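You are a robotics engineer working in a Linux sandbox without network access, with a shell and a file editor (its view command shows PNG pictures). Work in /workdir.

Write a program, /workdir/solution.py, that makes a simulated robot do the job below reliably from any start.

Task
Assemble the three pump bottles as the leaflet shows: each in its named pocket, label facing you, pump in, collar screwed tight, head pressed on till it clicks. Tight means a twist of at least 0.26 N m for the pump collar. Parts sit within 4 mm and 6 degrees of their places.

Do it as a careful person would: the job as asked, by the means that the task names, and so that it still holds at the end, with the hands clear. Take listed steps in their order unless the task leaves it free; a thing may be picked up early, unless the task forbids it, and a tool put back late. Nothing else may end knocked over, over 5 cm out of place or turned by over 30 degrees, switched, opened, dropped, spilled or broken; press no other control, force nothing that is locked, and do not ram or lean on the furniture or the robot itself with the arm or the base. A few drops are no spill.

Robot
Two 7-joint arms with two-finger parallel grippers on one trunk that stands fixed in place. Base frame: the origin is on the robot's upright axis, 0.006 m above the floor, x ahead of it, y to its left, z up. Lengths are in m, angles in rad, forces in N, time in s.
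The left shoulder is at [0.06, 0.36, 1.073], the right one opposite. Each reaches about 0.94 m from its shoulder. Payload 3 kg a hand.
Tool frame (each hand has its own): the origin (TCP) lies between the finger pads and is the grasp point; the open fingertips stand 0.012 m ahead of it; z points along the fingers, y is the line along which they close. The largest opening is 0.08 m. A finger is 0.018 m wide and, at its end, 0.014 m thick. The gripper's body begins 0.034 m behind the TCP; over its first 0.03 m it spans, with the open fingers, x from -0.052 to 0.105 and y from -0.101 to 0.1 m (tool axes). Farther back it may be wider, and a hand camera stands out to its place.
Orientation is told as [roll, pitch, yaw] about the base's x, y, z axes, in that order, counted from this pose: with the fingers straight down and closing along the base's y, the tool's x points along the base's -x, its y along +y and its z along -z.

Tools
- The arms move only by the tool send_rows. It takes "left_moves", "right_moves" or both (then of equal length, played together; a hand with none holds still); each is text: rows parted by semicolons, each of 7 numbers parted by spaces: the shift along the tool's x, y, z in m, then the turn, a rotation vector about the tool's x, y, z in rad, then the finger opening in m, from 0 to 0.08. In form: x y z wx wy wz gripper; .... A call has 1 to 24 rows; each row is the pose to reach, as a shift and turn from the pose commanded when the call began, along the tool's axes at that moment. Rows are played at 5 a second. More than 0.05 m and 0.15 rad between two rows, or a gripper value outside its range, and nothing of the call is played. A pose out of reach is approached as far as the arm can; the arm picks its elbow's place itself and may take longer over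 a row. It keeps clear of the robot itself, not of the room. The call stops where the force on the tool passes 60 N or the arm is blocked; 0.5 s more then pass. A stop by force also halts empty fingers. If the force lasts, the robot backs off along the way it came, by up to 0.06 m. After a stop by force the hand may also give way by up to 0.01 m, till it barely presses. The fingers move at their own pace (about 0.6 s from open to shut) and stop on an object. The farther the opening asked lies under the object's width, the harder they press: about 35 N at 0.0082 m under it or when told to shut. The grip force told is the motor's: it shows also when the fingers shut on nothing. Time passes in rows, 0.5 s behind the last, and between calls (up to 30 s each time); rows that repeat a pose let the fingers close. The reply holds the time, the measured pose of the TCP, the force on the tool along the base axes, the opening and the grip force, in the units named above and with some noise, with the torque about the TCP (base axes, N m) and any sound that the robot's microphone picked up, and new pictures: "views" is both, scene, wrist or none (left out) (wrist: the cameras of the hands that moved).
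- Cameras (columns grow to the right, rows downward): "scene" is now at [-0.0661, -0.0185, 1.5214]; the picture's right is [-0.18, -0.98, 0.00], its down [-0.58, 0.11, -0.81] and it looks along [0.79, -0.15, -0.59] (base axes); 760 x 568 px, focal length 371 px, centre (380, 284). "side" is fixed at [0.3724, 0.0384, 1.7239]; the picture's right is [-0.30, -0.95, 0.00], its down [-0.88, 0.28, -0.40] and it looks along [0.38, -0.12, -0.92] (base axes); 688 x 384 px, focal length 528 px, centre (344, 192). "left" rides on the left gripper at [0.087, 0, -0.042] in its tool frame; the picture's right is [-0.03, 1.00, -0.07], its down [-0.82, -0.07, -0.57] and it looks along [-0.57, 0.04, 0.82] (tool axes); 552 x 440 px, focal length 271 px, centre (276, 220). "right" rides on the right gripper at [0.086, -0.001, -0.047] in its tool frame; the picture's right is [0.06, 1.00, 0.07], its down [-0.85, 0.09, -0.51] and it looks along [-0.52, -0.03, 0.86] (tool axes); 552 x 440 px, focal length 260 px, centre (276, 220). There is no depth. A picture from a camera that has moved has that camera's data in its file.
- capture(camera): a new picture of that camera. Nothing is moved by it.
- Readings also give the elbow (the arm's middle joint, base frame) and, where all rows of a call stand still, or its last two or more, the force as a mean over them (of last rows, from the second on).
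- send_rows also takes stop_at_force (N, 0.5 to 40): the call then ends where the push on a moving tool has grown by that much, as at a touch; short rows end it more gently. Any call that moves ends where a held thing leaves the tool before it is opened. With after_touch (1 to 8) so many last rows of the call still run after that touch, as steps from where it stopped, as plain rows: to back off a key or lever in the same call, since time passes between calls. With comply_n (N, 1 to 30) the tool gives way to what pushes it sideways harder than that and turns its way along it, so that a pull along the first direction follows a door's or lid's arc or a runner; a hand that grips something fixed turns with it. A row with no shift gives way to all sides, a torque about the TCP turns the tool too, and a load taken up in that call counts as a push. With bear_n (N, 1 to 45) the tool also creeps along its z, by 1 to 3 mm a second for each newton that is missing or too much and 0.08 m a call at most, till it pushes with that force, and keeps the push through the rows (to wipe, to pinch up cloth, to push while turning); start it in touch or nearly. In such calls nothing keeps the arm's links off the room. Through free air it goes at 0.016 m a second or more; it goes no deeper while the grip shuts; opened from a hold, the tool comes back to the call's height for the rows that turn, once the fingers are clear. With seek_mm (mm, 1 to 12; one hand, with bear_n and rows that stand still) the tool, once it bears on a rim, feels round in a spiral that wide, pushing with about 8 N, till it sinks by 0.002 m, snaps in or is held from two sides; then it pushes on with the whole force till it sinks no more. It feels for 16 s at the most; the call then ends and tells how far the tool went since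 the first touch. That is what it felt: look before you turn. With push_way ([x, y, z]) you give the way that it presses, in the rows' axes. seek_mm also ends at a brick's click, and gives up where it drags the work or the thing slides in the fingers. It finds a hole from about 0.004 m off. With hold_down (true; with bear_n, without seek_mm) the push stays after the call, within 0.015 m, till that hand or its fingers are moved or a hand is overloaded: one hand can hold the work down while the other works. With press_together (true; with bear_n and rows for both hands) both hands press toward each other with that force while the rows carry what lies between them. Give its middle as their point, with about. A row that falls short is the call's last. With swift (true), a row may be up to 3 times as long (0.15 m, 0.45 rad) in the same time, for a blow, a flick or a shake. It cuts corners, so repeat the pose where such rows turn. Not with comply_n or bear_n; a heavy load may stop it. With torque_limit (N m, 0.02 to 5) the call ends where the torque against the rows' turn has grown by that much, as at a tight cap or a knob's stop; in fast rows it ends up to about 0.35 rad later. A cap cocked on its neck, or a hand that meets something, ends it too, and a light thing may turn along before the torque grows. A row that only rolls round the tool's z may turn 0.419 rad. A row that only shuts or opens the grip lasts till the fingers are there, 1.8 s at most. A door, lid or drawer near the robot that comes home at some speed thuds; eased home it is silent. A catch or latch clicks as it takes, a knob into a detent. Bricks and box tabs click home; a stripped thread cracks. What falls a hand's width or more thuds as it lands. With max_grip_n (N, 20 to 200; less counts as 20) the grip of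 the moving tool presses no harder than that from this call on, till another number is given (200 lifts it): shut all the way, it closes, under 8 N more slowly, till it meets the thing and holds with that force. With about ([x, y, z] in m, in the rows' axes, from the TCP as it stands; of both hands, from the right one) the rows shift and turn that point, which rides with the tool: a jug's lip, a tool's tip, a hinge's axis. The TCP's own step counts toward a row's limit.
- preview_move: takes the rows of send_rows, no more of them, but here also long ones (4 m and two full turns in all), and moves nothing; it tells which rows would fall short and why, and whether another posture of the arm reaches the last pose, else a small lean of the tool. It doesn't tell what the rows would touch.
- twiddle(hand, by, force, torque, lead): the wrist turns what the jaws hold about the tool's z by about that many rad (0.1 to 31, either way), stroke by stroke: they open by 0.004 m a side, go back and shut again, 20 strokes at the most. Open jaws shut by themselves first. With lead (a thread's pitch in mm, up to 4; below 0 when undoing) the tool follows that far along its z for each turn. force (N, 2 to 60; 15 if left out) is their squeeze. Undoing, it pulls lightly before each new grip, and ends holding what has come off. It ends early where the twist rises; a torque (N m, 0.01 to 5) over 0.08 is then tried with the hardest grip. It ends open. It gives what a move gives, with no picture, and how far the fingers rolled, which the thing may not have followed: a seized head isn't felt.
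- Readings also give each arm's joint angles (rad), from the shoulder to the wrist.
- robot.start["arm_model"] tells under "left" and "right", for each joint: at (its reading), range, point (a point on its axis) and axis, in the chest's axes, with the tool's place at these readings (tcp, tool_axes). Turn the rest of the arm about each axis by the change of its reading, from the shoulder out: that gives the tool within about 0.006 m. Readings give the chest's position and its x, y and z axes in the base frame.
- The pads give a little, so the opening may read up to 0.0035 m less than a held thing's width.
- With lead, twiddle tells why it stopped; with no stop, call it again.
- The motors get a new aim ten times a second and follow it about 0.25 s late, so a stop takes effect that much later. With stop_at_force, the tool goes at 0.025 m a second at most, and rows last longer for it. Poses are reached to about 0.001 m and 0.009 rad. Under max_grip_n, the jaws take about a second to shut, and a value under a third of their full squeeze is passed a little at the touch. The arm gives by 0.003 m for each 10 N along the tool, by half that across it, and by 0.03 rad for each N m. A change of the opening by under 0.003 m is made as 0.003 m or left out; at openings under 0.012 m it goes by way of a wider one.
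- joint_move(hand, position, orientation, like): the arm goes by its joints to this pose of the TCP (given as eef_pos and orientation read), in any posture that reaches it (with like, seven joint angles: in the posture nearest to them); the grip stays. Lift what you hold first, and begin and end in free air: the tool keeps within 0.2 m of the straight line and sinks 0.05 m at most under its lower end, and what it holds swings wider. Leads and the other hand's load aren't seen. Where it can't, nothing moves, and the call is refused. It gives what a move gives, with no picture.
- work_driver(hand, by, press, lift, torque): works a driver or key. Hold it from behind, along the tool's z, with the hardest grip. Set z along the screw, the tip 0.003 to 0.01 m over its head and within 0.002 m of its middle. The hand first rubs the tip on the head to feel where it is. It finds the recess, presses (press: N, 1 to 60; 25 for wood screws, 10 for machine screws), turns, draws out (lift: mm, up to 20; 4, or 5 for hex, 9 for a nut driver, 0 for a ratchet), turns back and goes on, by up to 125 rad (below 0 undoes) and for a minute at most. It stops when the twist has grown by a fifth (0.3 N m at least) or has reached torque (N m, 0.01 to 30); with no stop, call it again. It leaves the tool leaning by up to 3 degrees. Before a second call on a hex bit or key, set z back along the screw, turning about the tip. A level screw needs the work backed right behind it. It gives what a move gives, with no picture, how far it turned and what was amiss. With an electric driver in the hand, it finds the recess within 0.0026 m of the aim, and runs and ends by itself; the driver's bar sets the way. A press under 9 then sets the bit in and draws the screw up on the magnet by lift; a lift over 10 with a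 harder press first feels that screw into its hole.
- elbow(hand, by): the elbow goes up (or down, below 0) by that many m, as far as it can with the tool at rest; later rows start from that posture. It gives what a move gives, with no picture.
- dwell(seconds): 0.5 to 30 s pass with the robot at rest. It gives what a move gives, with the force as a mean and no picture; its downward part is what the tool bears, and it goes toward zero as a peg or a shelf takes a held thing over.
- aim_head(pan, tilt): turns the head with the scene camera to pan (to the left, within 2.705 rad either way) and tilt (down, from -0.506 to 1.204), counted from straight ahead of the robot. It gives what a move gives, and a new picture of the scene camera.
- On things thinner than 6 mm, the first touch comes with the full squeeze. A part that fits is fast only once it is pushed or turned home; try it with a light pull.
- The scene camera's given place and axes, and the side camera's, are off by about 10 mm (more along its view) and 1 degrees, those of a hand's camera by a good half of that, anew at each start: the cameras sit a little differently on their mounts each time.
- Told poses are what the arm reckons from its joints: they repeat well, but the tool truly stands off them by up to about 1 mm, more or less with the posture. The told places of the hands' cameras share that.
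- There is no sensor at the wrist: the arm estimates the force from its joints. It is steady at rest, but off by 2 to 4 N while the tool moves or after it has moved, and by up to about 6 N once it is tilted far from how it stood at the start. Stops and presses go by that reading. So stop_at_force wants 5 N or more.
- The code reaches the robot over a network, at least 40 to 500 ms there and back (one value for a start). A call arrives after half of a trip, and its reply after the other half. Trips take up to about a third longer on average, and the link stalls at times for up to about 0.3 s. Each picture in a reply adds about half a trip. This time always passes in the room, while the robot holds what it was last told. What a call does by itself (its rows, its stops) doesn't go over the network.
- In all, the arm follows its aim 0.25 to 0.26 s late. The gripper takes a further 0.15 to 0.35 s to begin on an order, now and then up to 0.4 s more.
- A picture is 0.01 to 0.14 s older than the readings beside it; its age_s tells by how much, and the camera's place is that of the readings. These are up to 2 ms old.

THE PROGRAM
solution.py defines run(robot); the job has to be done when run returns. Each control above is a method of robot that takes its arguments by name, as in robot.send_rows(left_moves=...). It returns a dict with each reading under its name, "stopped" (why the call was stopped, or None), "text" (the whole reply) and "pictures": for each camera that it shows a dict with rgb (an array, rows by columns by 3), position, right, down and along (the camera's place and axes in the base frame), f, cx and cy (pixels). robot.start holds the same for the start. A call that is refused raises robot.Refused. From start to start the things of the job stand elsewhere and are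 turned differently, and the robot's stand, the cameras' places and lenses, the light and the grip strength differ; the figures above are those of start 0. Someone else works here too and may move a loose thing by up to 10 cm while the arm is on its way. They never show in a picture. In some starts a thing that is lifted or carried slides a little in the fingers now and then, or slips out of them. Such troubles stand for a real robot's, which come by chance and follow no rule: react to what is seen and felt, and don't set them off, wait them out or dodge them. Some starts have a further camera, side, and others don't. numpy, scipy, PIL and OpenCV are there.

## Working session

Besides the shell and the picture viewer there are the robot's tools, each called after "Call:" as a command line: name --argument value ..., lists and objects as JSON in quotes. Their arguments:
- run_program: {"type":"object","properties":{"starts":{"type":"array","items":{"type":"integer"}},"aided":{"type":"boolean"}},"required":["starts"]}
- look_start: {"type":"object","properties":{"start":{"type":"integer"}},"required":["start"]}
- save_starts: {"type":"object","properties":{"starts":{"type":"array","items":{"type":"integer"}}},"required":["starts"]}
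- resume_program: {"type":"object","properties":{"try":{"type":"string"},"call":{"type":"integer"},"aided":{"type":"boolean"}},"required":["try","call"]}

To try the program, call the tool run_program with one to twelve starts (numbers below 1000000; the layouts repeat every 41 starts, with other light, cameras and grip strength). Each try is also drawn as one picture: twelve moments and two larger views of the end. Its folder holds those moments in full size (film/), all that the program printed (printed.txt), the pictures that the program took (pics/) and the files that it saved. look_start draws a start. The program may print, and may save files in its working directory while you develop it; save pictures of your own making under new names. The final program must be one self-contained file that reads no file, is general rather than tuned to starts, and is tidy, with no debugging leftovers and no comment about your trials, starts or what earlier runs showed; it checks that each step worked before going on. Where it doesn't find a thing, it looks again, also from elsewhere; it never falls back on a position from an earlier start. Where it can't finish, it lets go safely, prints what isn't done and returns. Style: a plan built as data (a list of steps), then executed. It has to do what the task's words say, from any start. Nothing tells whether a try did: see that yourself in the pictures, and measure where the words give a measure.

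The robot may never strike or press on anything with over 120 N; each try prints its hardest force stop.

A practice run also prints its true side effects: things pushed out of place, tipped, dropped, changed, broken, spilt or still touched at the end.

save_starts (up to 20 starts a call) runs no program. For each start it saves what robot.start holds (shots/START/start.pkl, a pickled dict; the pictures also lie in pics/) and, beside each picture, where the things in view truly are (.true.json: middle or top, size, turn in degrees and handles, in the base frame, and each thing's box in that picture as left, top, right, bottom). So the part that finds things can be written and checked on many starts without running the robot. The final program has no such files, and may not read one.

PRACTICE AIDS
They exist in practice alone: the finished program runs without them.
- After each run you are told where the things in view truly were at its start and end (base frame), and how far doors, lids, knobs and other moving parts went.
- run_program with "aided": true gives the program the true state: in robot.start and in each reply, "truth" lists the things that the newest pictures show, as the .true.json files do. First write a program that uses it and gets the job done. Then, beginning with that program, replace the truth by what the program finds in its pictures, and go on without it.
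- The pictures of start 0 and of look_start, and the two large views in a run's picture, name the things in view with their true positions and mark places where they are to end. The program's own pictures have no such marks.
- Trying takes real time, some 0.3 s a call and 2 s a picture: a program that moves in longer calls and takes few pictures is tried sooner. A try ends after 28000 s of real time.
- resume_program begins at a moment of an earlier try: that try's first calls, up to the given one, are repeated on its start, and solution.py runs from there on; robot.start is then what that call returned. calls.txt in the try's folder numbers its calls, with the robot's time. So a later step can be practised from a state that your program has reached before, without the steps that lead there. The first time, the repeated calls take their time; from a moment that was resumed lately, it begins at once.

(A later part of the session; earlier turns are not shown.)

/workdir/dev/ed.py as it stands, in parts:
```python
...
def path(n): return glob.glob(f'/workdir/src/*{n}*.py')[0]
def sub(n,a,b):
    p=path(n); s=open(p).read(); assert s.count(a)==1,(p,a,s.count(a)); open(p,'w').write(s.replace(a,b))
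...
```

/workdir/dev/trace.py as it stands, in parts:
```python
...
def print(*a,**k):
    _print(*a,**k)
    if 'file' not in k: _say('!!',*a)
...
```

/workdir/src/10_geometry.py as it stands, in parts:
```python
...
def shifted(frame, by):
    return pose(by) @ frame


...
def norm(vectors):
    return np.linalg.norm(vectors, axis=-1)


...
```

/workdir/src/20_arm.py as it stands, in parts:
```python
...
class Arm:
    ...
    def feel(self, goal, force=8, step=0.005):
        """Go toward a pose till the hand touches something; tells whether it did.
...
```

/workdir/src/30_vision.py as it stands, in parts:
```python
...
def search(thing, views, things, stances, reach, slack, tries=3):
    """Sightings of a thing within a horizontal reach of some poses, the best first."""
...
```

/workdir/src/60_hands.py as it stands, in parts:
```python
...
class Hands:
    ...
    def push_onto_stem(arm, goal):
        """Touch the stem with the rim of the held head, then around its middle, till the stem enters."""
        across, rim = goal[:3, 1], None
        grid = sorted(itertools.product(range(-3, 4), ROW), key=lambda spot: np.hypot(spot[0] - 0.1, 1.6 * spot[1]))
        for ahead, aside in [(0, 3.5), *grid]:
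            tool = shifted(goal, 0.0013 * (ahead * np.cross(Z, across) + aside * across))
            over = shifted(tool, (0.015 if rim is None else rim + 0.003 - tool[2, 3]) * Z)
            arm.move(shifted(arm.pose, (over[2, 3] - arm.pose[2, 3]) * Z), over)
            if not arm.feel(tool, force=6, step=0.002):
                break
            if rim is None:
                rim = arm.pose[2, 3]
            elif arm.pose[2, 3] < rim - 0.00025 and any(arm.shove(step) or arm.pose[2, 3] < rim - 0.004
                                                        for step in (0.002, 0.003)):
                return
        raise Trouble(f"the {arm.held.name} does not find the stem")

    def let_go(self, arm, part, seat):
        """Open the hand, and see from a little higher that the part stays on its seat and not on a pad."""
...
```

```bash
cd /workdir && cat /tmp/fb.txt; cat tr.sh t2.sh; ./t2.sh 237 "does not find the stem" 75 8 | cut -c1-220
```

```text
031_start226 [437, 439] first head True 0.79 [ 0.7853 -0.2551  0.741 ] 8s
031_start228 [505, 507] third head True 0.83 [ 0.6636 -0.2431  0.7497] 7s
032_start231 [79, 81] green bottle True 0.71 [0.6724 0.2885 0.7703] 12s
032_start231 [84, 86] green bottle True 0.76 [0.6704 0.2863 0.7742] 13s
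032_start231 [89, 91] green bottle True 0.62 [0.674  0.2859 0.7722] 12s
032_start231 [94, 96] green bottle True 0.73 [0.6726 0.2883 0.7701] 13s
032_start232 [425, 427] first head True 0.43 [0.7166 0.0522 0.7357] 26s
032_start232 [434, 436] first head True 0.60 [0.691  0.0676 0.736 ] 27s
032_start234 [333, 335] second collar True 0.71 [ 0.7063 -0.1633  0.7525] 0s
032_start235 [54, 56] holder True 0.90 [0.682  0.2042 0.7305] 4s
#!/bin/bash
# tr.sh start step [nsteps] [all]
d=$(ls -d /workdir/runs/*_start$1 2>/dev/null| tail -1); [ -d /workdir/runs/$1 ] && d=/workdir/runs/$1
F="travel\|park\|PIC\|\.move\|release\|plan \|\.roll"; [ -n "$4" ] && F="zzz"
sed -n "/== STEP $2 /,/== STEP $(($2+${3:-1})) /p" $d/trace.txt | sed 's/the [a-z]* tool went since the first touch//; s/stopped in row [0-9]* ([a-z]* hand)//; s/; the commanded pose.*//; s/, / /g; s/  */ /g; s/ [0-9.]*s$//' | awk '/PIC/{p=$1} /^ (spot|inhand)/{$0=p $0} {print}' | grep -v "$F" | cut -c1-210
#!/bin/bash
# t2.sh start pattern before after [nth]
d=$(ls -d /workdir/runs/*_start$1 2>/dev/null| tail -1); [ -d /workdir/runs/$1 ] && d=/workdir/runs/$1
n=$(grep -n -E "$2" $d/trace.txt | sed -n "${5:-1}p" | cut -d: -f1)
sed -n "$((n-$3)),$((n+$4))p" $d/trace.txt | sed -E 's/the [a-z]* tool went since the first touch//; s/stopped in row ([0-9]*) \([a-z]* hand\)/row \1/; s/; the commanded pose.*//; s/,//g; s/  +/ /g; s/ [0-9.]*s$//; s/^([0-9]+) [0-9.]+ ([lr]) [a-z_]*\./\1 \2 /; s/(\[| |-)0\./\1./g' | cut -c1-190
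361 r tighten [.6145 .014 .8606] [-.01 -.009 1.138] F [-12.3 -8.2 40.7] M .2 w .0343 65
362 r tighten [.6147 .0142 .8606] [-.009 -.011 1.031] F [-12.1 -9.0 38.8] M .08 w .0343 65
363 r tighten [.6149 .0144 .8609] [-.007 -.017 .937] F [-12.8 -7.9 41.1] M .14 w .0343 65
364 r tighten [.615 .0144 .8608] [-.005 -.017 .841] F [-12.9 -7.5 39.4] M .39 w .0343 65
365 r tighten [.6148 .0141 .8607] [-.005 -.021 .752] F [-10.8 -9.5 40.3] M .77 w .0343 65
366 r tighten [.6151 .0141 .8608] [-.004 -.019 .721] F [-11.4 -8.3 40.3] M .7 w .0343 66
367 r tighten [.6154 .014 .861] [-.002 -.018 .688] F [-11.8 -8.0 40.2] M .86 w .0343 65
368 r tighten [.6145 .0128 .8608] [-.002 -.014 .679] F [.9 .8 2.6] M .13 w .0343 64
369 r let_go.release [.6147 .0122 .8609] [-.009 -.009 .679] F [1.2 -1.3 1.4] M .13 w .0602 0
370 r let_go.move [.6146 .0122 .8786] [-.009 -.009 .679] F [-.5 -.3 .5] M -.01 w .0602 0
371 PIC right screw_collar.let_go.picture
 spot holder True .69 moved [.1 .4 . ] .2 no truth
 axis second collar .70 [-. . .1] -.0 no truth
372 r let_go.move [.6151 .0133 .9311] [-.009 -.009 .679] F [.8 .9 -.7] M .12 w .0602 0
== STEP 14 put the left head on after call 372
 plan first head right cost .1 lean .0 at [. . .0185] way [. . 1.]
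 plan second head right cost .5 lean .0 at [. . .0185] way [. . 1.]
 plan third head right cost 4.7 lean .0 at [. . .0242] way [. . 1.]
 plan first head right cost .1 lean .0 at [. . .0185] way [. . 1.]
373 r travel.move [.6328 -.1363 .8268] [-.002 .0 .965] F [-.3 -.1 3.0] M .19 w .0333 0
374 PIC right take.approach.picture
 spot first head True .79 moved [ . -. .] -.0 no truth
375 r take.move [.6342 -.1362 .8256] [.0 .0 .965] F [.9 -.5 2.2] M .1 w .0333 0
376 r reach.feel [.634 -.1366 .7551] [.0 .001 .965] F [2.4 .2 1.6] M .19 w .0333 0
377 r take.grip [.634 -.1365 .7553] [.0 .0 .965] F [2.3 .1 1.7] M .17 w .0227 65
378 r take.move [.6342 -.1367 .8262] [.0 .001 .965] F [1.9 -.6 -.4] M .19 w .0227 65
379 r travel.move [.615 .178 .9165] [.001 .003 -.003] F [.8 -.7 2.3] M .1 w .0227 65
380 PIC right put.present.picture
 inhand first head .40 [-. . .] [-. . .] no truth
 spot holder True .69 moved [-.4 .3 . ] -.3 no truth
 spot brown bottle True .68 moved [.6 .1 . ] .0 no truth
381 r settle.move [.6151 .1777 .9165] [.0 .004 -.012] F [.2 -.8 2.5] M .17 w .0227 65
382 r push_onto_stem.move [.6147 .1823 .914] [.0 .004 -.012] F [.9 .3 2.6] M .04 w .0227 65
383 r push_onto_stem.feel [.6154 .1827 .9085] [.0 .004 -.012] F [1.0 -1.1 1.9] M .08 w .0227 65 TOUCH
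384 r push_onto_stem.move [.6142 .178 .9109] [.002 -.005 -.012] F [.8 -.3 1.6] M .36 w .0227 65
385 r push_onto_stem.feel [.6145 .1783 .905] [.002 -.005 -.012] F [1.4 -.6 1.5] M .13 w .0227 65 TOUCH
386 r shove.feel [.6145 .178 .8997] [.005 -.013 -.012] F [1.7 -1.4 3.5] M -.01 w .0227 65 heard: snap TOUCH
387 r let_go.release [.6146 .1779 .8991] [.004 -.003 -.003] F [.0 -1.1 .6] M .14 w .0488 0
388 r let_go.move [.6142 .1778 .9181] [.003 -.003 -.012] F [1.4 1.1 .6] M .12 w .0488 0
389 PIC right put.let_go.picture
 spot holder True .68 moved [ .1 -. . ] -.2 no truth
 axis first head .66 [-. -.1 1. ] -.1 no truth
390 r let_go.move [.6147 .1781 .9697] [.004 -.012 -.012] F [1.3 .3 1.1] M .09 w .0488 0
== STEP 15 press the left head home after call 390
391 r travel.move [.6146 .1783 .9447] [.002 .002 -.012] F [2.4 .3 .6] M .14 w .0 49
392 r move [.6142 .1783 .9254] [.0 .002 -.012] F [1.2 .2 3.0] M .09 w .0 48
393 r feel [.6147 .1786 .9152] [-.002 -.002 -.019] F [.4 .5 7.4] M .26 w .0 48
394 r shove.feel [.6156 .1791 .9152] [.0 -.011 -.021] F [.4 -.2 5.3] M .09 w .0 48 TOUCH
395 r move [.6134 .1782 .9434] [-.001 .007 -.012] F [.1 -.4 .2] M .23 w .0 48
396 PIC right press_head.picture
 spot holder True .68 moved [-. .2 . ] .1 no truth
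 axis first head .70 [. . 1.8] -.8 no truth
== STEP 16 point the left spout to the front after call 396
== STEP 17 put the middle head on after call 396
 plan second head right cost .6 lean .0 at [. . .0185] way [. . 1.]
 plan third head right cost 4.7 lean .0 at [. . .0242] way [. . 1.]
 plan second head right cost .6 lean .0 at [. . .0185] way [. . 1.]
397 r travel.move [.6431 -.217 .8272] [.011 .002 2.398] F [-.3 .2 2.2] M .07 w .033 0
398 PIC right take.approach.picture
 spot second head True .75 moved [-. -. .] -.0 no truth
399 r take.move [.6452 -.2157 .8259] [.004 -.006 2.4] F [1.2 -1.5 1.5] M .2 w .033 0
400 r reach.feel [.6456 -.2162 .7556] [.004 -.006 2.398] F [.0 -.4 .4] M .12 w .033 0
401 r take.grip [.6452 -.2163 .7555] [-.003 .002 2.398] F [.5 -.1 1.0] M .24 w .023 65
402 r take.move [.6443 -.2159 .8266] [-.003 .0 2.398] F [.6 -.3 .7] M .11 w .023 65
403 r travel.move [.6121 .097 .9259] [-.007 .002 -.258] F [.5 .8 -.4] M .09 w .023 66
404 r travel.move [.6132 .0961 .9163] [-.007 .003 -.262] F [.8 -1.3 1.7] M -.03 w .023 65
405 PIC right put.present.picture
 inhand second head .41 [. . .] [-. -. .] no truth
 spot holder True .69 moved [ .1 -. . ] -.1 no truth
 spot green bottle True .71 moved [-.5 .2 . ] .0 no truth
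406 r settle.move [.6131 .0961 .9165] [-.007 .003 -.262] F [.8 -1.3 1.4] M -.02 w .023 65
407 r push_onto_stem.move [.6141 .1008 .9143] [-.007 .002 -.272] F [.2 -1.8 1.1] M .09 w .023 65
408 r push_onto_stem.feel [.614 .1009 .9083] [-.007 .003 -.271] F [1.3 .2 2.3] M .23 w .023 65 TOUCH
409 r push_onto_stem.move [.6116 .0963 .9116] [.004 .005 -.262] F [1.1 -.4 .6] M .14 w .023 65
410 r push_onto_stem.feel [.613 .0968 .901] [.004 .005 -.262] F [.7 -.4 5.3] M .17 w .023 65
!! Trying to put the middle head on: the second head does not find the stem.
411 r feel [.6125 .0963 .9699] [.002 .005 -.262] F [-.1 -1.4 -1.1] M .15 w .023 65
412 r travel.move [.6124 .0972 .9156] [-.004 -.005 -.262] F [1.0 -.4 -.4] M .19 w .023 65
413 PIC right put.present.picture
 inhand second head .29 [. . .] [-. -. .] no truth
 spot holder True .60 moved [-.1 . . ] .1 no truth
 spot green bottle False .39 moved [. . .] .0 no truth
414 r travel.move [.5501 .0493 1.006] [-.002 .127 .602] F [2.0 -.4 .0] M .02 w .023 65
415 PIC right find.look.picture
```

```bash
cd /workdir && ./t2.sh 238 "does not find the stem" 22 8 | cut -c1-220; echo; ./t2.sh 238 "stopped on the collar" 22 3 | cut -c1-220; echo;  ./t2.sh 238 "stopped on the collar" 12 3 2| cut -c1-220
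```

```text
 axis third head .70 [. . 1.6] -1.0 no truth
== STEP 19 point the middle spout to the front after call 528
== STEP 20 put the right head on after call 528
 plan second head right cost 4.5 lean .2 at [. . .0248] way [. . 1.]
 plan second head right cost 4.5 lean .2 at [. . .0248] way [. . 1.]
529 r travel.move [.6442 -.0878 .8367] [.007 -.202 2.34] F [-.8 1.6 .6] M .04 w .035 0
530 PIC right take.approach.picture
 spot second head True .73 moved [-. . .] -.0 no truth
531 r take.move [.646 -.0883 .837] [.005 -.201 2.374] F [.2 1.5 1.8] M .09 w .035 0
532 r reach.feel [.6461 -.0876 .7669] [.005 -.201 2.374] F [.5 1.4 2.1] M -.04 w .035 0
533 r take.grip [.6462 -.0875 .767] [.005 -.201 2.382] F [.2 1.4 1.1] M .0 w .0241 43
534 r take.move [.6452 -.0871 .8369] [.005 -.201 2.375] F [.7 .6 1.4] M -.1 w .0241 43
535 r travel.move [.6105 .0243 .9368] [.005 -.208 .475] F [.4 .1 1.3] M -.1 w .0241 44
536 PIC right put.present.picture
 inhand second head .57 [ .2 -.4 .8] [. . .] no truth
 spot holder True .71 moved [ .5 -. . ] .3 no truth
 spot blue bottle True .74 moved [ .2 -.1 . ] .0 no truth
537 r settle.move [.6116 .0242 .9376] [.005 -.206 .475] F [.6 .9 -.6] M -.06 w .0241 43
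538 r push_onto_stem.move [.6096 .0277 .9347] [.009 -.199 .475] F [.2 .8 -.4] M -.13 w .0241 42
539 r push_onto_stem.feel [.6099 .0276 .9287] [.009 -.199 .473] F [.3 2.4 1.8] M .0 w .0241 43 TOUCH
540 r push_onto_stem.move [.6118 .024 .9318] [-.004 -.203 .476] F [-.9 1.7 .1] M .03 w .0241 43
541 r push_onto_stem.feel [.6118 .0247 .9215] [.007 -.201 .475] F [.0 -.2 5.6] M .1 w .0241 44
!! Trying to put the right head on: the second head does not find the stem.
542 r feel [.6117 .0243 .9907] [.009 -.199 .473] F [-.2 .9 -.7] M -.11 w .0241 43
543 r travel.move [.612 .0246 .938] [.004 -.204 .474] F [.3 1.1 -.6] M -.08 w .0241 44
544 PIC right put.present.picture
 inhand second head .53 [ .2 -.3 .9] [-. . -.] no truth
 spot holder True .61 moved [-.3 .1 . ] -.2 no truth
 spot blue bottle False .37 moved [. . .] .0 no truth
545 r travel.move [.5493 .0655 1.0099] [-.005 .099 .599] F [.4 .8 .5] M -.09 w .0241 43
546 PIC right find.look.picture

219 l tighten [.6133 .1958 .8724] [.003 -.008 -.785] F [-6.3 4.8 36.4] M -.07 w .0367 43
220 l tighten [.6133 .1958 .8723] [.007 -.009 -.889] F [-5.8 3.4 37.5] M -.05 w .0367 43
221 l tighten [.6137 .1958 .8722] [.003 -.009 -.986] F [-7.9 5.4 38.2] M .08 w .0367 43
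222 l tighten [.6135 .1958 .8721] [.007 -.009 -1.084] F [-7.5 4.7 40.0] M -.08 w .0367 43
223 l tighten [.6138 .1957 .872] [.004 -.005 -1.185] F [-7.7 5.4 40.0] M .09 w .0367 43
224 l tighten [.6137 .1957 .872] [.006 -.005 -1.285] F [-7.6 6.4 41.6] M -.02 w .0367 44
225 l tighten [.614 .1961 .8717] [.003 -.007 -1.39] F [-6.5 3.8 41.4] M -.09 w .0367 43
226 l tighten [.6141 .1958 .8716] [.004 -.002 -1.488] F [-7.0 6.0 39.1] M .03 w .0367 43
227 l tighten [.6142 .196 .8716] [.003 .0 -1.59] F [-6.6 4.2 38.9] M -.2 w .0367 43
228 l tighten [.6144 .1961 .8715] [.004 -.002 -1.688] F [-6.0 4.3 41.0] M -.12 w .0367 43
229 l tighten [.6145 .196 .8715] [.002 .0 -1.786] F [-5.7 3.4 38.1] M -.06 w .0367 43
230 l tighten [.6145 .196 .8714] [.004 .0 -1.89] F [-5.1 5.2 42.9] M -.01 w .0367 43
231 l tighten [.6145 .196 .8714] [.004 .0 -1.988] F [-3.6 4.7 39.0] M .04 w .0367 43
232 l tighten [.6146 .196 .8713] [.004 .0 -2.089] F [-4.7 3.4 39.6] M -.18 w .0367 43
233 l tighten [.6145 .1958 .8713] [.004 .005 -2.187] F [-3.7 3.5 39.2] M .03 w .0367 43
234 l tighten [.6146 .1958 .8712] [.005 .007 -2.288] F [-2.6 4.4 40.2] M -.02 w .0367 43
235 l tighten [.6146 .1957 .8712] [.005 .007 -2.389] F [-2.9 5.4 38.6] M .04 w .0367 43
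236 l tighten [.615 .1958 .8712] [.002 .012 -2.49] F [-2.9 2.5 23.5] M -.05 w .0367 43 row 1: the force on the tool passed its limit at 86 N (the readings are from after the 
237 l tighten [.6162 .1957 .8712] [-.002 .012 -2.49] F [-8.1 4.6 28.2] M .09 w .0367 43
238 l tighten [.6169 .196 .872] [.0 .014 -2.513] F [.7 .5 -.2] M -.05 w .0367 43 row 1: the force on the tool passed its limit at 77 N (the readings are from after the 
239 l tighten [.6179 .1956 .8711] [-.004 .014 -2.514] F [-7.3 3.3 26.6] M -.01 w .0367 43
240 l tighten [.6183 .1958 .8715] [.0 .017 -2.529] F [1.5 .6 4.1] M -.11 w .0367 43 row 1: the force on the tool passed its limit at 60 N (the readings are from after the 
!! Trying to screw the left collar tight: the hand was stopped on the collar.
241 l release [.6183 .1957 .8707] [.0 .017 -2.529] F [.7 .2 .4] M -.09 w .0626 0
242 l feel [.6187 .1952 .941] [.0 .017 -2.529] F [-.5 -1.9 -1.5] M -.07 w .0626 0
243 l travel.move [.611 .1959 .9288] [.0 .002 -.4] F [.3 -.2 -.7] M .04 w .0466 0

241 l release [.6183 .1957 .8707] [.0 .017 -2.529] F [.7 .2 .4] M -.09 w .0626 0
242 l feel [.6187 .1952 .941] [.0 .017 -2.529] F [-.5 -1.9 -1.5] M -.07 w .0626 0
243 l travel.move [.611 .1959 .9288] [.0 .002 -.4] F [.3 -.2 -.7] M .04 w .0466 0
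244 PIC left screw_collar.picture
 spot holder True .80 moved [ 2.8 -.5 . ] -.9 no truth
 spot brown bottle True .84 moved [.1 .1 . ] .0 no truth
245 l settle.move [.6153 .1959 .9248] [.0 .002 -.405] F [.3 .5 .1] M -.05 w .0466 0
246 l reach.feel [.6156 .1954 .8742] [.0 .002 -.405] F [1.8 -.2 1.3] M .1 w .0466 0
247 l grip [.6157 .1958 .8745] [.0 .002 -.403] F [1.6 .0 1.4] M .06 w .0364 43
248 l tighten [.6169 .1951 .8741] [.002 -.002 -.405] F [-4.0 .8 24.0] M .12 w .0364 43
249 l tighten [.6174 .1954 .8746] [.002 -.002 -.412] F [.8 .5 2.2] M -.08 w .0364 43 row 1: the force on the tool passed its limit at 60 N (the readings are from after the 
250 l tighten [.6192 .1949 .8749] [-.002 -.007 -.41] F [.0 .1 4.2] M -.09 w .0364 43 row 3: the force on the tool passed its limit at 70 N (the readings are from after the 
!! Trying to screw the left collar tight: the hand was stopped on the collar.
251 l release [.619 .1949 .8749] [-.002 -.007 -.41] F [2.0 -.3 -.6] M -.1 w .0626 0
252 l feel [.6196 .1951 .9443] [-.002 -.009 -.41] F [.3 -.2 .6] M .0 w .0626 0
253 l travel.move [.6158 .1952 .9292] [.004 .004 -.419] F [1.1 1.4 -.6] M -.05 w .0476 0
```

```bash
cd /workdir && grep -H "passed its limit" runs/02[5-9]*/trace.txt runs/03*/trace.txt | sed -E 's/runs.//; s/.trace.txt//; s/stopped in row ([0-9]*) \([a-z]* hand\): the force on the tool passed its limit at/row \1/; s/\(the readings.*//; s/,//g' | cut -c1-200; echo; ./t2.sh 237 "stopped on the collar" 14 1 | cut -c1-200
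```

```text
026_start209:112 697.8 r screw_collar.tighten [0.6048 0.1422 0.8702] [0.002 -0.011 0.972] F [-1.8 -2.4 4.1] M 0.24 w 0.037 48 row 1 60 N 
027_start206:200 340.9 r screw_collar.tighten [0.645 0.1144 0.8569] [-0.009 -0.007 1.478] F [1.2 -1.3 3.7] M -0.09 w 0.0329 51 row 1 60 N 
027_start213:408 648.0 r screw_collar.tighten [0.6424 -0.0237 0.8762] [0.0 -0.009 2.035] F [-2.8 -2.8 3.5] M -0.19 w 0.0367 40 row 1 60 N 
029_start207:225 447.9 r screw_collar.tighten [0.6419 0.0419 0.8618] [-0.003 0.002 1.951] F [-4.4 -3.6 5.2] M -0.17 w 0.0325 65 row 1 60 N 
029_start207:311 585.6 r screw_collar.tighten [0.6434 -0.0347 0.8616] [-0.002 0.003 1.99] F [-4.8 -0.8 3.7] M -0.14 w 0.0331 66 row 1 60 N 
029_start215:478 787.6 r press_head.shove.feel [0.6603 0.0216 0.9181] [0.002 -0.011 -0.026] F [1.1 -0.5 -0.2] M -0.11 w 0.01 0 heard: snap row 15 60 N 
029_start218:456 649.5 r screw_collar.tighten [0.6163 0.0177 0.8668] [0.003 0.003 2.541] F [-1.6 0.0 1.8] M -0.01 w 0.035 51 row 1 60 N 
029_start218:457 650.9 r screw_collar.tighten [0.6166 0.0176 0.8671] [0.005 0.003 2.541] F [-2.1 -0.9 3.6] M -0.05 w 0.035 51 row 3 60 N 
029_start219:261 500.9 l screw_collar.tighten [0.6119 0.0794 0.8761] [0.002 -0.005 -1.534] F [-2.5 1.1 2.8] M 0.15 w 0.0352 37 row 1 60 N 
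030_start225:223 409.9 l screw_collar.tighten [0.6132 0.2038 0.8771] [0.0 -0.005 -0.888] F [-2.9 0.5 0.0] M 0.04 w 0.037 60 row 1 62 N 
030_start225:225 411.8 l screw_collar.tighten [0.6153 0.2036 0.8769] [0.001 -0.009 -0.89] F [-3.8 -0.3 4.7] M 0.08 w 0.037 60 row 1 60 N 
030_start225:227 414.1 l screw_collar.tighten [0.6156 0.2035 0.877] [0.003 -0.014 -0.895] F [-0.6 0.0 1.2] M 0.17 w 0.037 60 row 1 60 N 
031_start211:282 461.7 l screw_collar.tighten [0.5879 0.2667 0.8761] [-0.003 -0.014 -0.742] F [-0.7 0.0 0.9] M 0.11 w 0.0347 33 row 1 71 N 
031_start226:221 389.4 r screw_collar.tighten [0.6637 0.1075 0.8683] [0.003 0.0 2.21] F [-1.2 -0.7 6.7] M -0.01 w 0.0345 50 row 1 60 N 
031_start226:305 503.5 r screw_collar.tighten [0.6643 0.0272 0.8686] [0.003 0.005 2.176] F [-1.4 -2.8 5.3] M 0.03 w 0.0338 51 row 1 60 N 
031_start226:409 650.1 r screw_collar.tighten [0.6651 -0.0541 0.8688] [0.003 0.007 2.155] F [1.2 -0.8 2.5] M 0.15 w 0.0336 50 row 1 60 N 
031_start226:411 652.2 r screw_collar.tighten [0.6658 -0.0537 0.8686] [0.009 0.009 2.14] F [-3.2 -2.5 5.0] M 0.07 w 0.0336 51 row 1 60 N 
031_start226:412 653.6 r screw_collar.tighten [0.6658 -0.0538 0.8689] [0.011 0.011 2.14] F [0.2 -2.3 3.0] M 0.2 w 0.0336 51 row 3 60 N 
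031_start230:320 623.3 r screw_collar.tighten [0.6327 0.0741 0.8812] [0.012 -0.003 1.416] F [-3.2 -1.3 4.4] M 0.04 w 0.0377 44 row 1 60 N 
032_start226:223 382.4 r screw_collar.tighten [0.652 0.1227 0.8683] [0.005 0.006 2.152] F [-1.1 -2.3 5.3] M -0.01 w 0.034 50 row 1 64 N 
032_start226:307 495.3 r screw_collar.tighten [0.6533 0.041 0.8685] [0.004 0.002 2.201] F [-2.3 -1.8 4.7] M 0.18 w 0.0343 51 row 1 60 N 
032_start226:392 610.2 r screw_collar.tighten [0.6535 -0.0393 0.8686] [0.003 0.0 2.197] F [-1.6 -2.6 5.2] M 0.08 w 0.0336 50 row 1 60 N 
032_start226:393 611.4 r screw_collar.tighten [0.6532 -0.0395 0.8686] [0.003 0.0 2.197] F [-0.4 -0.8 3.5] M 0.04 w 0.0336 51 row 3 60 N 
032_start232:370 638.2 l screw_collar.tighten [0.6342 0.0869 0.8505] [0.002 0.002 -2.195] F [-3.4 0.6 3.3] M 0.02 w 0.0326 63 row 1 60 N 
032_start232:372 640.3 l screw_collar.tighten [0.6346 0.0868 0.8505] [0.0 0.002 -2.222] F [-2.0 0.5 3.4] M -0.13 w 0.0326 64 row 1 60 N 
032_start232:373 641.8 l screw_collar.tighten [0.6354 0.0867 0.8504] [-0.002 -0.002 -2.222] F [-3.0 0.7 2.8] M -0.04 w 0.0326 64 row 3 60 N 
034_start237:203 422.4 r screw_collar.tighten [0.6159 0.1774 0.8605] [-0.002 -0.012 1.035] F [-1.1 -0.4 4.8] M 0.04 w 0.0338 65 row 1 73 N 
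034_start237:290 583.4 r screw_collar.tighten [0.6148 0.0976 0.861] [0.005 -0.012 0.998] F [-1.2 1.2 2.0] M 0.19 w 0.0343 65 row 1 82 N 
034_start237:291 585.3 r screw_collar.tighten [0.6152 0.0982 0.861] [0.003 -0.012 0.998] F [0.4 0.5 5.2] M 0.08 w 0.0343 65 row 3 61 N 
034_start237:444 1033.5 r present.travel.move [0.6466 -0.2164 0.8134] [-0.017 -0.011 2.386] F [-0.1 -1.3 5.7] M 0.17 w 0.0227 65 heard: snap row 22 60 N 
034_start238:236 453.7 l screw_collar.tighten [0.615 0.1958 0.8712] [0.002 0.012 -2.49] F [-2.9 2.5 23.5] M -0.05 w 0.0367 43 row 1 86 N 
034_start238:238 456.2 l screw_collar.tighten [0.6169 0.196 0.872] [0.0 0.014 -2.513] F [0.7 0.5 -0.2] M -0.05 w 0.0367 43 row 1 77 N 
034_start238:240 458.7 l screw_collar.tighten [0.6183 0.1958 0.8715] [0.0 0.017 -2.529] F [1.5 0.6 4.1] M -0.11 w 0.0367 43 row 1 60 N 
034_start238:249 477.3 l screw_collar.tighten [0.6174 0.1954 0.8746] [0.002 -0.002 -0.412] F [0.8 0.5 2.2] M -0.08 w 0.0364 43 row 1 60 N 
034_start238:250 478.9 l screw_collar.tighten [0.6192 0.1949 0.8749] [-0.002 -0.007 -0.41] F [0.0 0.1 4.2] M -0.09 w 0.0364 43 row 3 70 N 
034_start238:564 1110.4 r present.travel.move [0.63 -0.0249 0.934] [-0.01 -0.189 1.361] F [-1.4 0.1 -5.0] M -0.22 w 0.0252 43 row 8 72 N 
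034_start239:401 791.6 r screw_collar.tighten [0.5933 0.1166 0.8763] [0.006 -0.011 0.714] F [-2.0 -0.5 4.2] M 0.05 w 0.0374 57 row 1 60 N 

278 r tighten [.6142 .096 .8606] [.002 .002 2.131] F [-8.9 -11.5 37.4] M .12 w .0343 65
279 r tighten [.6142 .096 .8605] [.002 .002 2.037] F [-8.9 -9.9 40.2] M .02 w .0343 65
280 r tighten [.6141 .0962 .8605] [.002 .002 1.937] F [-8.0 -11.5 41.4] M .29 w .0343 65
281 r tighten [.614 .0962 .8605] [.002 .003 1.838] F [-8.6 -10.0 39.8] M .2 w .0343 65
282 r tighten [.6141 .0961 .8603] [.0 .002 1.798] F [-8.2 -10.0 37.8] M .05 w .0343 65
283 r tighten [.6141 .0962 .8603] [.0 .0 1.7] F [-8.9 -10.0 39.3] M .19 w .0343 65
284 r tighten [.6141 .0964 .8602] [-.002 -.003 1.599] F [-7.8 -11.0 39.5] M .12 w .0343 65
285 r tighten [.6139 .0965 .8602] [-.003 -.005 1.499] F [-9.1 -9.5 41.4] M .09 w .0343 65
286 r tighten [.6139 .0966 .8601] [-.003 -.007 1.403] F [-9.4 -10.1 39.6] M .11 w .0343 65
287 r tighten [.6141 .0965 .8601] [-.002 -.009 1.298] F [-9.2 -9.3 39.6] M .1 w .0343 65
288 r tighten [.6142 .0968 .8601] [-.002 -.007 1.199] F [-9.3 -10.4 40.2] M .06 w .0343 65
289 r tighten [.6143 .0968 .8601] [-.002 -.01 1.1] F [-9.9 -11.1 39.3] M .15 w .0343 66
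290 r tighten [.6148 .0976 .861] [.005 -.012 .998] F [-1.2 1.2 2.0] M .19 w .0343 65 row 1: the force on the tool passed its limit at 82 N (the readings are from after the
291 r tighten [.6152 .0982 .861] [.003 -.012 .998] F [.4 .5 5.2] M .08 w .0343 65 row 3: the force on the tool passed its limit at 61 N (the readings are from after the
!! Trying to screw the middle collar tight: the hand was stopped on the collar.
292 r release [.6158 .0981 .86] [.003 -.014 .998] F [.8 .5 1.2] M .2 w .0602 0
```

```bash
cd /workdir && cat > dev/ts.py <<'E'
import glob,re,sys,numpy as np
for d in sorted(sum((glob.glob('/workdir/runs/'+p+'*') for p in sys.argv[1:]),[])):
    try: L=open(d+'/trace.txt').read().split('\n')
    except: continue
    out=[];T=[];sp=[]
    for i,l in enumerate(L):
        m=re.match(r'\d+ \S+ (.) \S*tighten \[(.*?)\] \[(.*?)\] F \[(.*?)\] M (\S+) w \S+ (\d+)',l)
        if m:
            T.append((float(m[3].split(',')[2]),float(m[4].split(',')[2]),float(m[5]),int(m[6])))
            if 'limit at' in l: sp.append((len(T),re.search(r'limit at (\d+)',l)[1]))
        elif 'screw_collar.let_go.picture' in l and T:
            s=re.search(r'moved \[(.*?)\] (\S+)',L[i+1]); y=np.array([t[0] for t in T]); dy=-np.diff(y); dy=np.where(abs(dy)<.2,dy,0); c=np.append(np.cumsum(dy[::-1])[::-1],0)
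            out.append('n%d M%.2f mv%.0f/%s%s'%(len(T),np.mean([t[2] for t in T[-3:-1]]),np.linalg.norm([float(x) for x in s[1].split()]),s[2],''.join(' !%s@%.1f'%(f,c[k-1]) for k,f in sp))); g=T[-1][3]; T=[];sp=[]
    if out: print(d[-12:],'g',g,' | '.join(out))
E
python dev/ts.py 026 027 028 029 030 031 032 034
```

```text
026_start209 g 48 n53 M0.68 mv6/-1.7 !60@0.4 | n62 M0.78 mv1/-0.1
027_start206 g 50 n23 M0.58 mv4/-1.4 !60@0.4 | n20 M0.52 mv2/-1.4 | n22 M0.45 mv3/-1.9
027_start210 g 61 n25 M0.47 mv1/0.5 | n25 M0.48 mv1/0.1 | n26 M0.54 mv0/0.0
027_start212 g 34 n80 M0.47 mv2/0.3 | n48 M0.60 mv0/0.1 | n58 M0.39 mv1/0.0
027_start213 g 41 n52 M0.43 mv1/0.3 | n41 M0.49 mv1/0.1 | n43 M0.57 mv1/0.4 !60@0.3
029_start207 g 65 n44 M0.39 mv3/-0.6 !60@0.4 | n44 M0.42 mv3/-1.1 !60@0.4 | n41 M0.43 mv0/-0.1
029_start214 g 60 n41 M0.51 mv3/-0.2 | n40 M0.54 mv2/-0.9 | n41 M0.40 mv6/-4.0
029_start215 g 36 n46 M0.70 mv2/-0.6 | n48 M0.49 mv2/-0.2 | n47 M0.37 mv3/0.3
029_start217 g 32 n68 M0.65 mv1/0.5 | n74 M0.24 mv1/-0.0 | n72 M0.24 mv1/-0.3
029_start218 g 51 n66 M0.56 mv1/-0.2 | n59 M0.59 mv1/-0.2 | n63 M0.42 mv2/-0.1 !60@0.1 !60@0.1
029_start219 g 34 n24 M0.38 mv1/-0.3 | n28 M0.71 mv1/-0.2 !60@0.6 | n28 M0.30 mv1/0.1
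030_start211 g 33 n64 M0.71 mv1/-0.5 | n64 M0.47 mv0/0.1
030_start216 g 64 n52 M0.76 mv1/0.5 | n52 M0.61 mv4/-1.3
030_start220 g 37 n69 M0.82 mv0/-0.1
030_start221 g 38 n60 M0.66 mv8/-2.7
030_start222 g 49 n66 M0.56 mv1/-0.1 | n66 M0.56 mv0/0.0
030_start223 g 48 n49 M0.47 mv5/-1.0
030_start224 g 54 n45 M0.43 mv1/-0.2 | n48 M0.46 mv1/-0.1
030_start225 g 60 n45 M0.53 mv1/-0.6 !62@0.3 !60@0.3 !60@0.3 | n37 M0.66 mv0/0.3
031_start211 g 33 n65 M0.73 mv2/-1.1 !71@0.4 | n62 M0.54 mv1/0.1 | n62 M0.47 mv1/-0.2
031_start226 g 51 n42 M0.56 mv1/-0.5 !60@0.4 | n39 M0.58 mv1/0.2 !60@0.3 | n45 M0.48 mv0/-0.5 !60@0.4 !60@0.4 !60@0.4
031_start227 g 44 n45 M0.57 mv3/-0.6 | n45 M0.41 mv1/-0.4 | n46 M0.60 mv2/-1.5
031_start228 g 62 n44 M0.36 mv0/0.6 | n44 M0.66 mv1/-0.4 | n45 M0.55 mv3/-1.9
031_start229 g 49 n31 M0.55 mv2/-1.2 | n32 M0.46 mv1/-0.4 | n36 M0.71 mv6/-3.4
031_start230 g 44 n46 M0.68 mv2/0.5 | n48 M0.70 mv2/0.0 !60@0.3 | n49 M0.48 mv1/-0.4
032_start226 g 51 n41 M0.70 mv2/-0.2 !64@0.4 | n40 M0.65 mv1/0.2 !60@0.4 | n46 M0.72 mv0/-0.4 !60@0.4 !60@0.4
032_start232 g 66 n27 M0.58 mv1/0.2 | n26 M0.81 mv1/1.0 | n33 M0.68 mv3/-1.2 !60@0.4 !60@0.4 !60@0.4
032_start233 g 43 n42 M0.45 mv0/-0.1 | n42 M0.57 mv2/-0.2 | n42 M0.44 mv1/-0.4
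032_start234 g 55 n38 M0.52 mv1/0.5 | n38 M0.48 mv1/-0.0 | n36 M0.53 mv1/0.1
032_start235 g 59 n37 M0.55 mv2/-0.8 | n35 M0.36 mv1/-0.4 | n37 M0.39 mv3/-2.8
034_start231 g 61 n61 M0.40 mv1/0.1 | n62 M0.54 mv1/-0.3 | n61 M0.70 mv1/-0.3
034_start232 g 65 n26 M0.74 mv1/-0.6 | n25 M0.77 mv1/-0.1 | n27 M0.54 mv1/-0.1
034_start236 g 64 n68 M0.48 mv1/0.2 | n70 M0.44 mv1/-0.2 | n67 M0.47 mv0/-0.4
034_start237 g 64 n26 M0.86 mv0/-0.8 !73@0.4 | n27 M0.72 mv1/-0.1 !82@0.3 !61@0.3 | n24 M0.78 mv0/0.2
034_start238 g 43 n61 M0.55 mv0/-0.4 !86@0.4 !77@0.4 !60@0.3 !60@0.3 !70@0.3 | n57 M0.66 mv2/-0.1 | n58 M0.69 mv1/-0.4
034_start239 g 57 n57 M0.93 mv0/-0.6 | n62 M0.80 mv1/-0.1 !60@0.3 | n61 M0.93 mv1/0.1
```

```bash
cd /workdir && cat dev/ed.py; python - <<'E'
import sys; sys.path.insert(0,'dev')
from ed import *
sub('60','if not arm.feel(tool, force=6, step=0.002):','if not arm.feel(shifted(tool, -0.007 * Z), force=6, step=0.002):')
E
./t2.sh 239 "slipped out" 6 30 | cut -c1-170; ./t2.sh 239 "did not close" 12 32 | cut -c1-170
```

```text
import glob
def path(n): return glob.glob(f'/workdir/src/*{n}*.py')[0]
def sub(n,a,b):
    p=path(n); s=open(p).read(); assert s.count(a)==1,(p,a,s.count(a)); open(p,'w').write(s.replace(a,b))
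def between(n,a,b,new):
    p=path(n); s=open(p).read(); i=s.index(a); j=s.index(b,i+1) if b else len(s); open(p,'w').write(s[:i]+new+s[j:])
61 l take.move [.6451 .4756 .9344] [-.002 .002 .347] F [.4 -1.1 1.7] M .05 w .0496 0
62 l reach.feel [.6454 .4758 .8649] [-.002 .002 .347] F [-2.0 -.4 1.0] M .16 w .0496 0
63 l take.grip [.6454 .4757 .8649] [.007 .0 .347] F [.5 -.6 1.2] M .1 w .0278 57
64 l take.move [.646 .4756 .9041] [.005 .002 .348] F [.0 1.1 -2.6] M .03 w .0278 56
65 l travel.move [.6089 .0838 1.0042] [.012 -.001 -2.344] F [-.1 -.3 1.3] M .05 w .0275 55
66 l travel.move [.6027 .0246 .9654] [.009 .002 -2.749] F [.7 -2.0 2.5] M .08 w .0 39 heard: thud row 6: the held thing left the tool
!! Trying to stand the right bottle in its pocket: the blue bottle slipped out of the fingers.
67 l release [.6028 .0248 .965] [.009 .002 -2.749] F [.5 -1.0 1.7] M .02 w .0261 0
68 l feel [.6034 .025 1.0345] [.009 .0 -2.749] F [-.6 -.6 .9] M -.04 w .0261 0
69 l travel.move [.5528 .0249 1.043] [-.065 .105 .039] F [.0 -2.6 2.4] M -.02 w .08 0
70 l travel.move [.5433 .0245 1.0028] [.0 .148 .597] F [-.3 -.9 -.2] M .09 w .08 0
71 PIC left find.look.picture
72 l travel.move [.5467 .1084 1.0032] [-.005 .147 -.6] F [1.4 -1.8 1.2] M -.02 w .08 0
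73 PIC left find.look.picture
 spot blue bottle False .63 moved [. . .] .0 no truth
 spot blue bottle True .63 moved [ .1 -37.7 -139.2] -14.5 no truth
 label blue bottle [. . . .]
74 l travel.move [.5023 .0175 .9402] [-.003 -.199 .112] F [.1 -.5 2.0] M .11 w .08 0
75 PIC left find_front.look.picture
 label blue bottle [. . . .]
76 l travel.move [.558 .1191 .9407] [.007 -.201 -1.073] F [-.7 -.7 1.4] M .03 w .08 0
77 PIC left find_front.look.picture
 label blue bottle [. . . .]
78 l park.move [.5611 .4194 1.0997] [.006 .0 .002] F [-.2 .5 1.7] M .03 w .08 0
79 l park.fold [.4208 .4202 1.0999] [.004 .0 .002] F [.7 -.4 .4] M .13 w .08 0
80 r travel.move [.5726 -.0739 .9535] [.003 -.218 1.288] F [2.0 1.1 .3] M .11 w .08 0
81 PIC right find_front.look.picture
 label blue bottle [. . . .]
82 r park.move [.5604 -.419 1.0994] [.0 -.005 .0] F [.0 -.4 .5] M .07 w .08 0
83 r park.fold [.421 -.4197 1.1005] [-.002 -.002 .0] F [.8 1.6 -1.1] M .15 w .08 0
84 l travel.move [.6729 .1041 .9421] [.0 -.204 -2.25] F [1.5 -3.0 .2] M .05 w .08 0
85 PIC left find_front.look.picture
 label blue bottle [. . . .]
 plan blue bottle right cost .0 lean .0 at [. . .1245] way [. . 1.]
86 l park.move [.5603 .4217 1.0988] [-.004 .002 -.002] F [.7 .3 1.1] M .11 w .08 0
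87 l park.fold [.4204 .4197 1.0996] [.0 -.003 .0] F [-.2 -1.0 3.2] M .04 w .08 0
88 r travel.move [.6056 .0276 .9354] [.004 .005 .669] F [.6 .3 -1.4] M .08 w .049 0
189 r let_go.move [.6039 .027 .956] [-.002 .002 .653] F [1.7 1.1 -1.0] M -.03 w .0397 0
== STEP 8 lay the left collar on after call 189
 plan first collar right cost .1 lean .0 at [. . .017] way [. . 1.]
 plan second collar right cost 1.7 lean .2 at [. . .017] way [-.5 .1 .9]
 plan third collar right cost .5 lean .0 at [. . .017] way [-.5 .2 .9]
 plan first collar right cost .1 lean .0 at [. . .017] way [. . 1.]
190 r travel.move [.7265 -.1487 .8272] [-.002 .0 -.166] F [.1 -1.3 1.7] M .24 w .0476 0
191 PIC right take.approach.picture
 spot first collar True .71 moved [-. . .] .0 no truth
192 r take.move [.7259 -.1494 .8274] [-.002 .0 -.197] F [.8 3.3 1.1] M .21 w .0476 0
193 r reach.feel [.7259 -.1496 .7571] [-.002 .0 -.206] F [-.6 .9 1.2] M .07 w .0476 0
194 r take.grip [.726 -.1497 .7573] [-.002 .0 -.206] F [-.7 1.0 1.3] M .07 w .0 43
!! Trying to lay the left collar on: the fingers did not close on the first collar.
195 r release [.726 -.1497 .7573] [-.002 .0 -.206] F [-.7 1.0 .9] M .07 w .0261 0
196 r feel [.7254 -.1497 .827] [-.002 .0 -.206] F [1.8 .8 1.2] M .04 w .0261 0
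 plan first collar right cost .3 lean .0 at [. . .017] way [. . 1.]
 plan second collar right cost 1.6 lean .2 at [. . .017] way [-.5 .1 .9]
 plan third collar right cost .4 lean .0 at [. . .017] way [-.5 .2 .9]
 plan first collar right cost .3 lean .0 at [. . .017] way [. . 1.]
197 r travel.move [.7269 -.1491 .8279] [.0 -.002 -.459] F [.3 .8 .5] M .18 w .047 0
198 PIC right take.approach.picture
 spot first collar False .00 moved [. . .] .0 no truth
199 r travel.move [.6833 -.2093 1.014] [.002 .136 1.003] F [.2 .8 -.6] M .05 w .08 0
200 PIC right find.look.picture
201 r travel.move [.6562 -.1307 1.0139] [-.002 .133 -.203] F [.5 .7 .1] M .05 w .08 0
202 PIC right find.look.picture
 spot first collar True .69 moved [ 43.8 -33.2 -. ] -.0 no truth
 plan first collar None
!! Trying to lay the left collar on: no hand can bring the first collar to its place.
203 r feel [.6559 -.1308 1.0835] [-.002 .133 -.198] F [-.3 1.1 .2] M -.01 w .08 0
 plan first collar None
 plan second collar right cost 1.6 lean .2 at [. . .017] way [-.5 .1 .9]
 plan third collar right cost .6 lean .0 at [. . .017] way [-.5 . .9]
 plan third collar right cost .6 lean .0 at [. . .017] way [-.5 . .9]
204 r travel.move [.6752 -.2252 .8673] [.004 -.004 -.084] F [1.4 2.3 1.9] M .23 w .047 0
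205 PIC right take.approach.picture
 spot third collar True .70 moved [-. . .] .0 no truth
206 r take.move [.6758 -.2252 .8172] [.002 .001 -.171] F [.9 -1.4 -.1] M .3 w .047 0
207 r reach.feel [.7107 -.2287 .7566] [.002 .001 -.171] F [.5 1.0 1.6] M .12 w .047 0
208 r take.grip [.7107 -.2287 .7568] [.002 .001 -.171] F [.6 1.0 1.8] M .12 w .0374 57
209 r take.move [.6756 -.2263 .8169] [.0 .001 -.171] F [2.7 2.0 .2] M .1 w .0374 57
210 r travel.move [.5815 .2043 .9321] [-.002 -.002 .909] F [1.1 2.1 -1.8] M -.01 w .0374 57
211 PIC right put.present.picture
 inhand third collar .71 [ . -.8 .6] [-. -. -.] no truth
 spot holder True .74 moved [.9 . . ] .3 no truth
```

```bash
cd /workdir && ./t2.sh 239 "slipped out" -30 75 | grep -v "park\|travel" | cut -c1-150; ./tr.sh 239 12 | head -40 | cut -c1-150
```

```text
== STEP 12 lay the right collar on after call 416
418 spot second pump True 0.83 moved [ 0.6 -0. 0. ] 0.0 no truth
420 826.3 r take.reach.feel [0.6034 0.0275 0.886] [-0.005 0.002 0.647] F [2.0 0.4 0.5] M 0.16 w 0.0345 0
421 827.8 r rake.take.grip [0.6035 0.0267 0.8869] [-0.005 0.002 0.647] F [1.4 1.4 1.2] M 0.11 w 0.0136 57
425 inhand second pump 0.44 [ 0. -1.1 0. ] [ 0. 0. -0.] no truth
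425 spot first collar True 0.57 moved [-0. -0.3 0. ] 0.0 no truth
429 spot first collar True 0.68 moved [ 4.8 -1.8 0. ] 0.0 no truth
431 inhand second pump 0.66 [ 0. -0.4 -0.2] [ 0. -0. 0.] no truth
431 spot holder True 0.68 moved [ 0.8 -0.6 0. ] 0.1 no truth
431 spot blue bottle True 0.65 moved [0.3 0.2 0. ] 0.0 no truth
433 857.8 r deliver.put.feel [0.6038 0.0275 0.8974] [-0.01 0.005 0.655] F [1.3 0.3 1.6] M 0.22 w 0.0136 57
434 859.6 r deliver.put.feel [0.6034 0.0279 0.8868] [-0.005 0.003 0.649] F [1.7 0.8 -0.2] M 0.17 w 0.0136 56 TOUCH
437 spot holder True 0.70 moved [0.3 0.9 0. ] 0.1 no truth
 axis second pump 0.80 [-0.1 -0.1 0.3] -0.0 no truth
440 spot first collar True 0.69 moved [-0. -0. 0.] 0.0 no truth
442 874.1 r take.reach.feel [0.734 -0.1762 0.757] [0.0 -0.099 -0.316] F [0.8 2.2 -1.0] M 0.04 w 0.0476 0
443 875.6 r bring.take.grip [0.7338 -0.1762 0.7569] [0.0 -0.099 -0.316] F [0.7 2.3 -1.1] M 0.04 w 0.038 57
446 inhand first collar 0.71 [ 0. -0.2 0.1] [-0. 0. 0.] no truth
446 spot holder True 0.72 moved [-0.3 0. 0. ] -0.1 no truth
446 spot blue bottle True 0.72 moved [0.3 0.5 0. ] 0.0 no truth
449 888.7 r deliver.put.feel [0.6044 0.0277 0.8812] [0.0 -0.096 0.649] F [0.0 0.2 1.8] M 0.2 w 0.038 57 TOUCH
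452 spot holder True 0.64 moved [ 0. -0. 0.] 0.2 no truth
 axis first collar 0.65 [ 0.1 -0.1 1.2] -0.0 no truth
== STEP 13 screw the right collar tight after call 453./t2.sh: line 5: n--30: arithmetic syntax error in expression (error token is "30")
```

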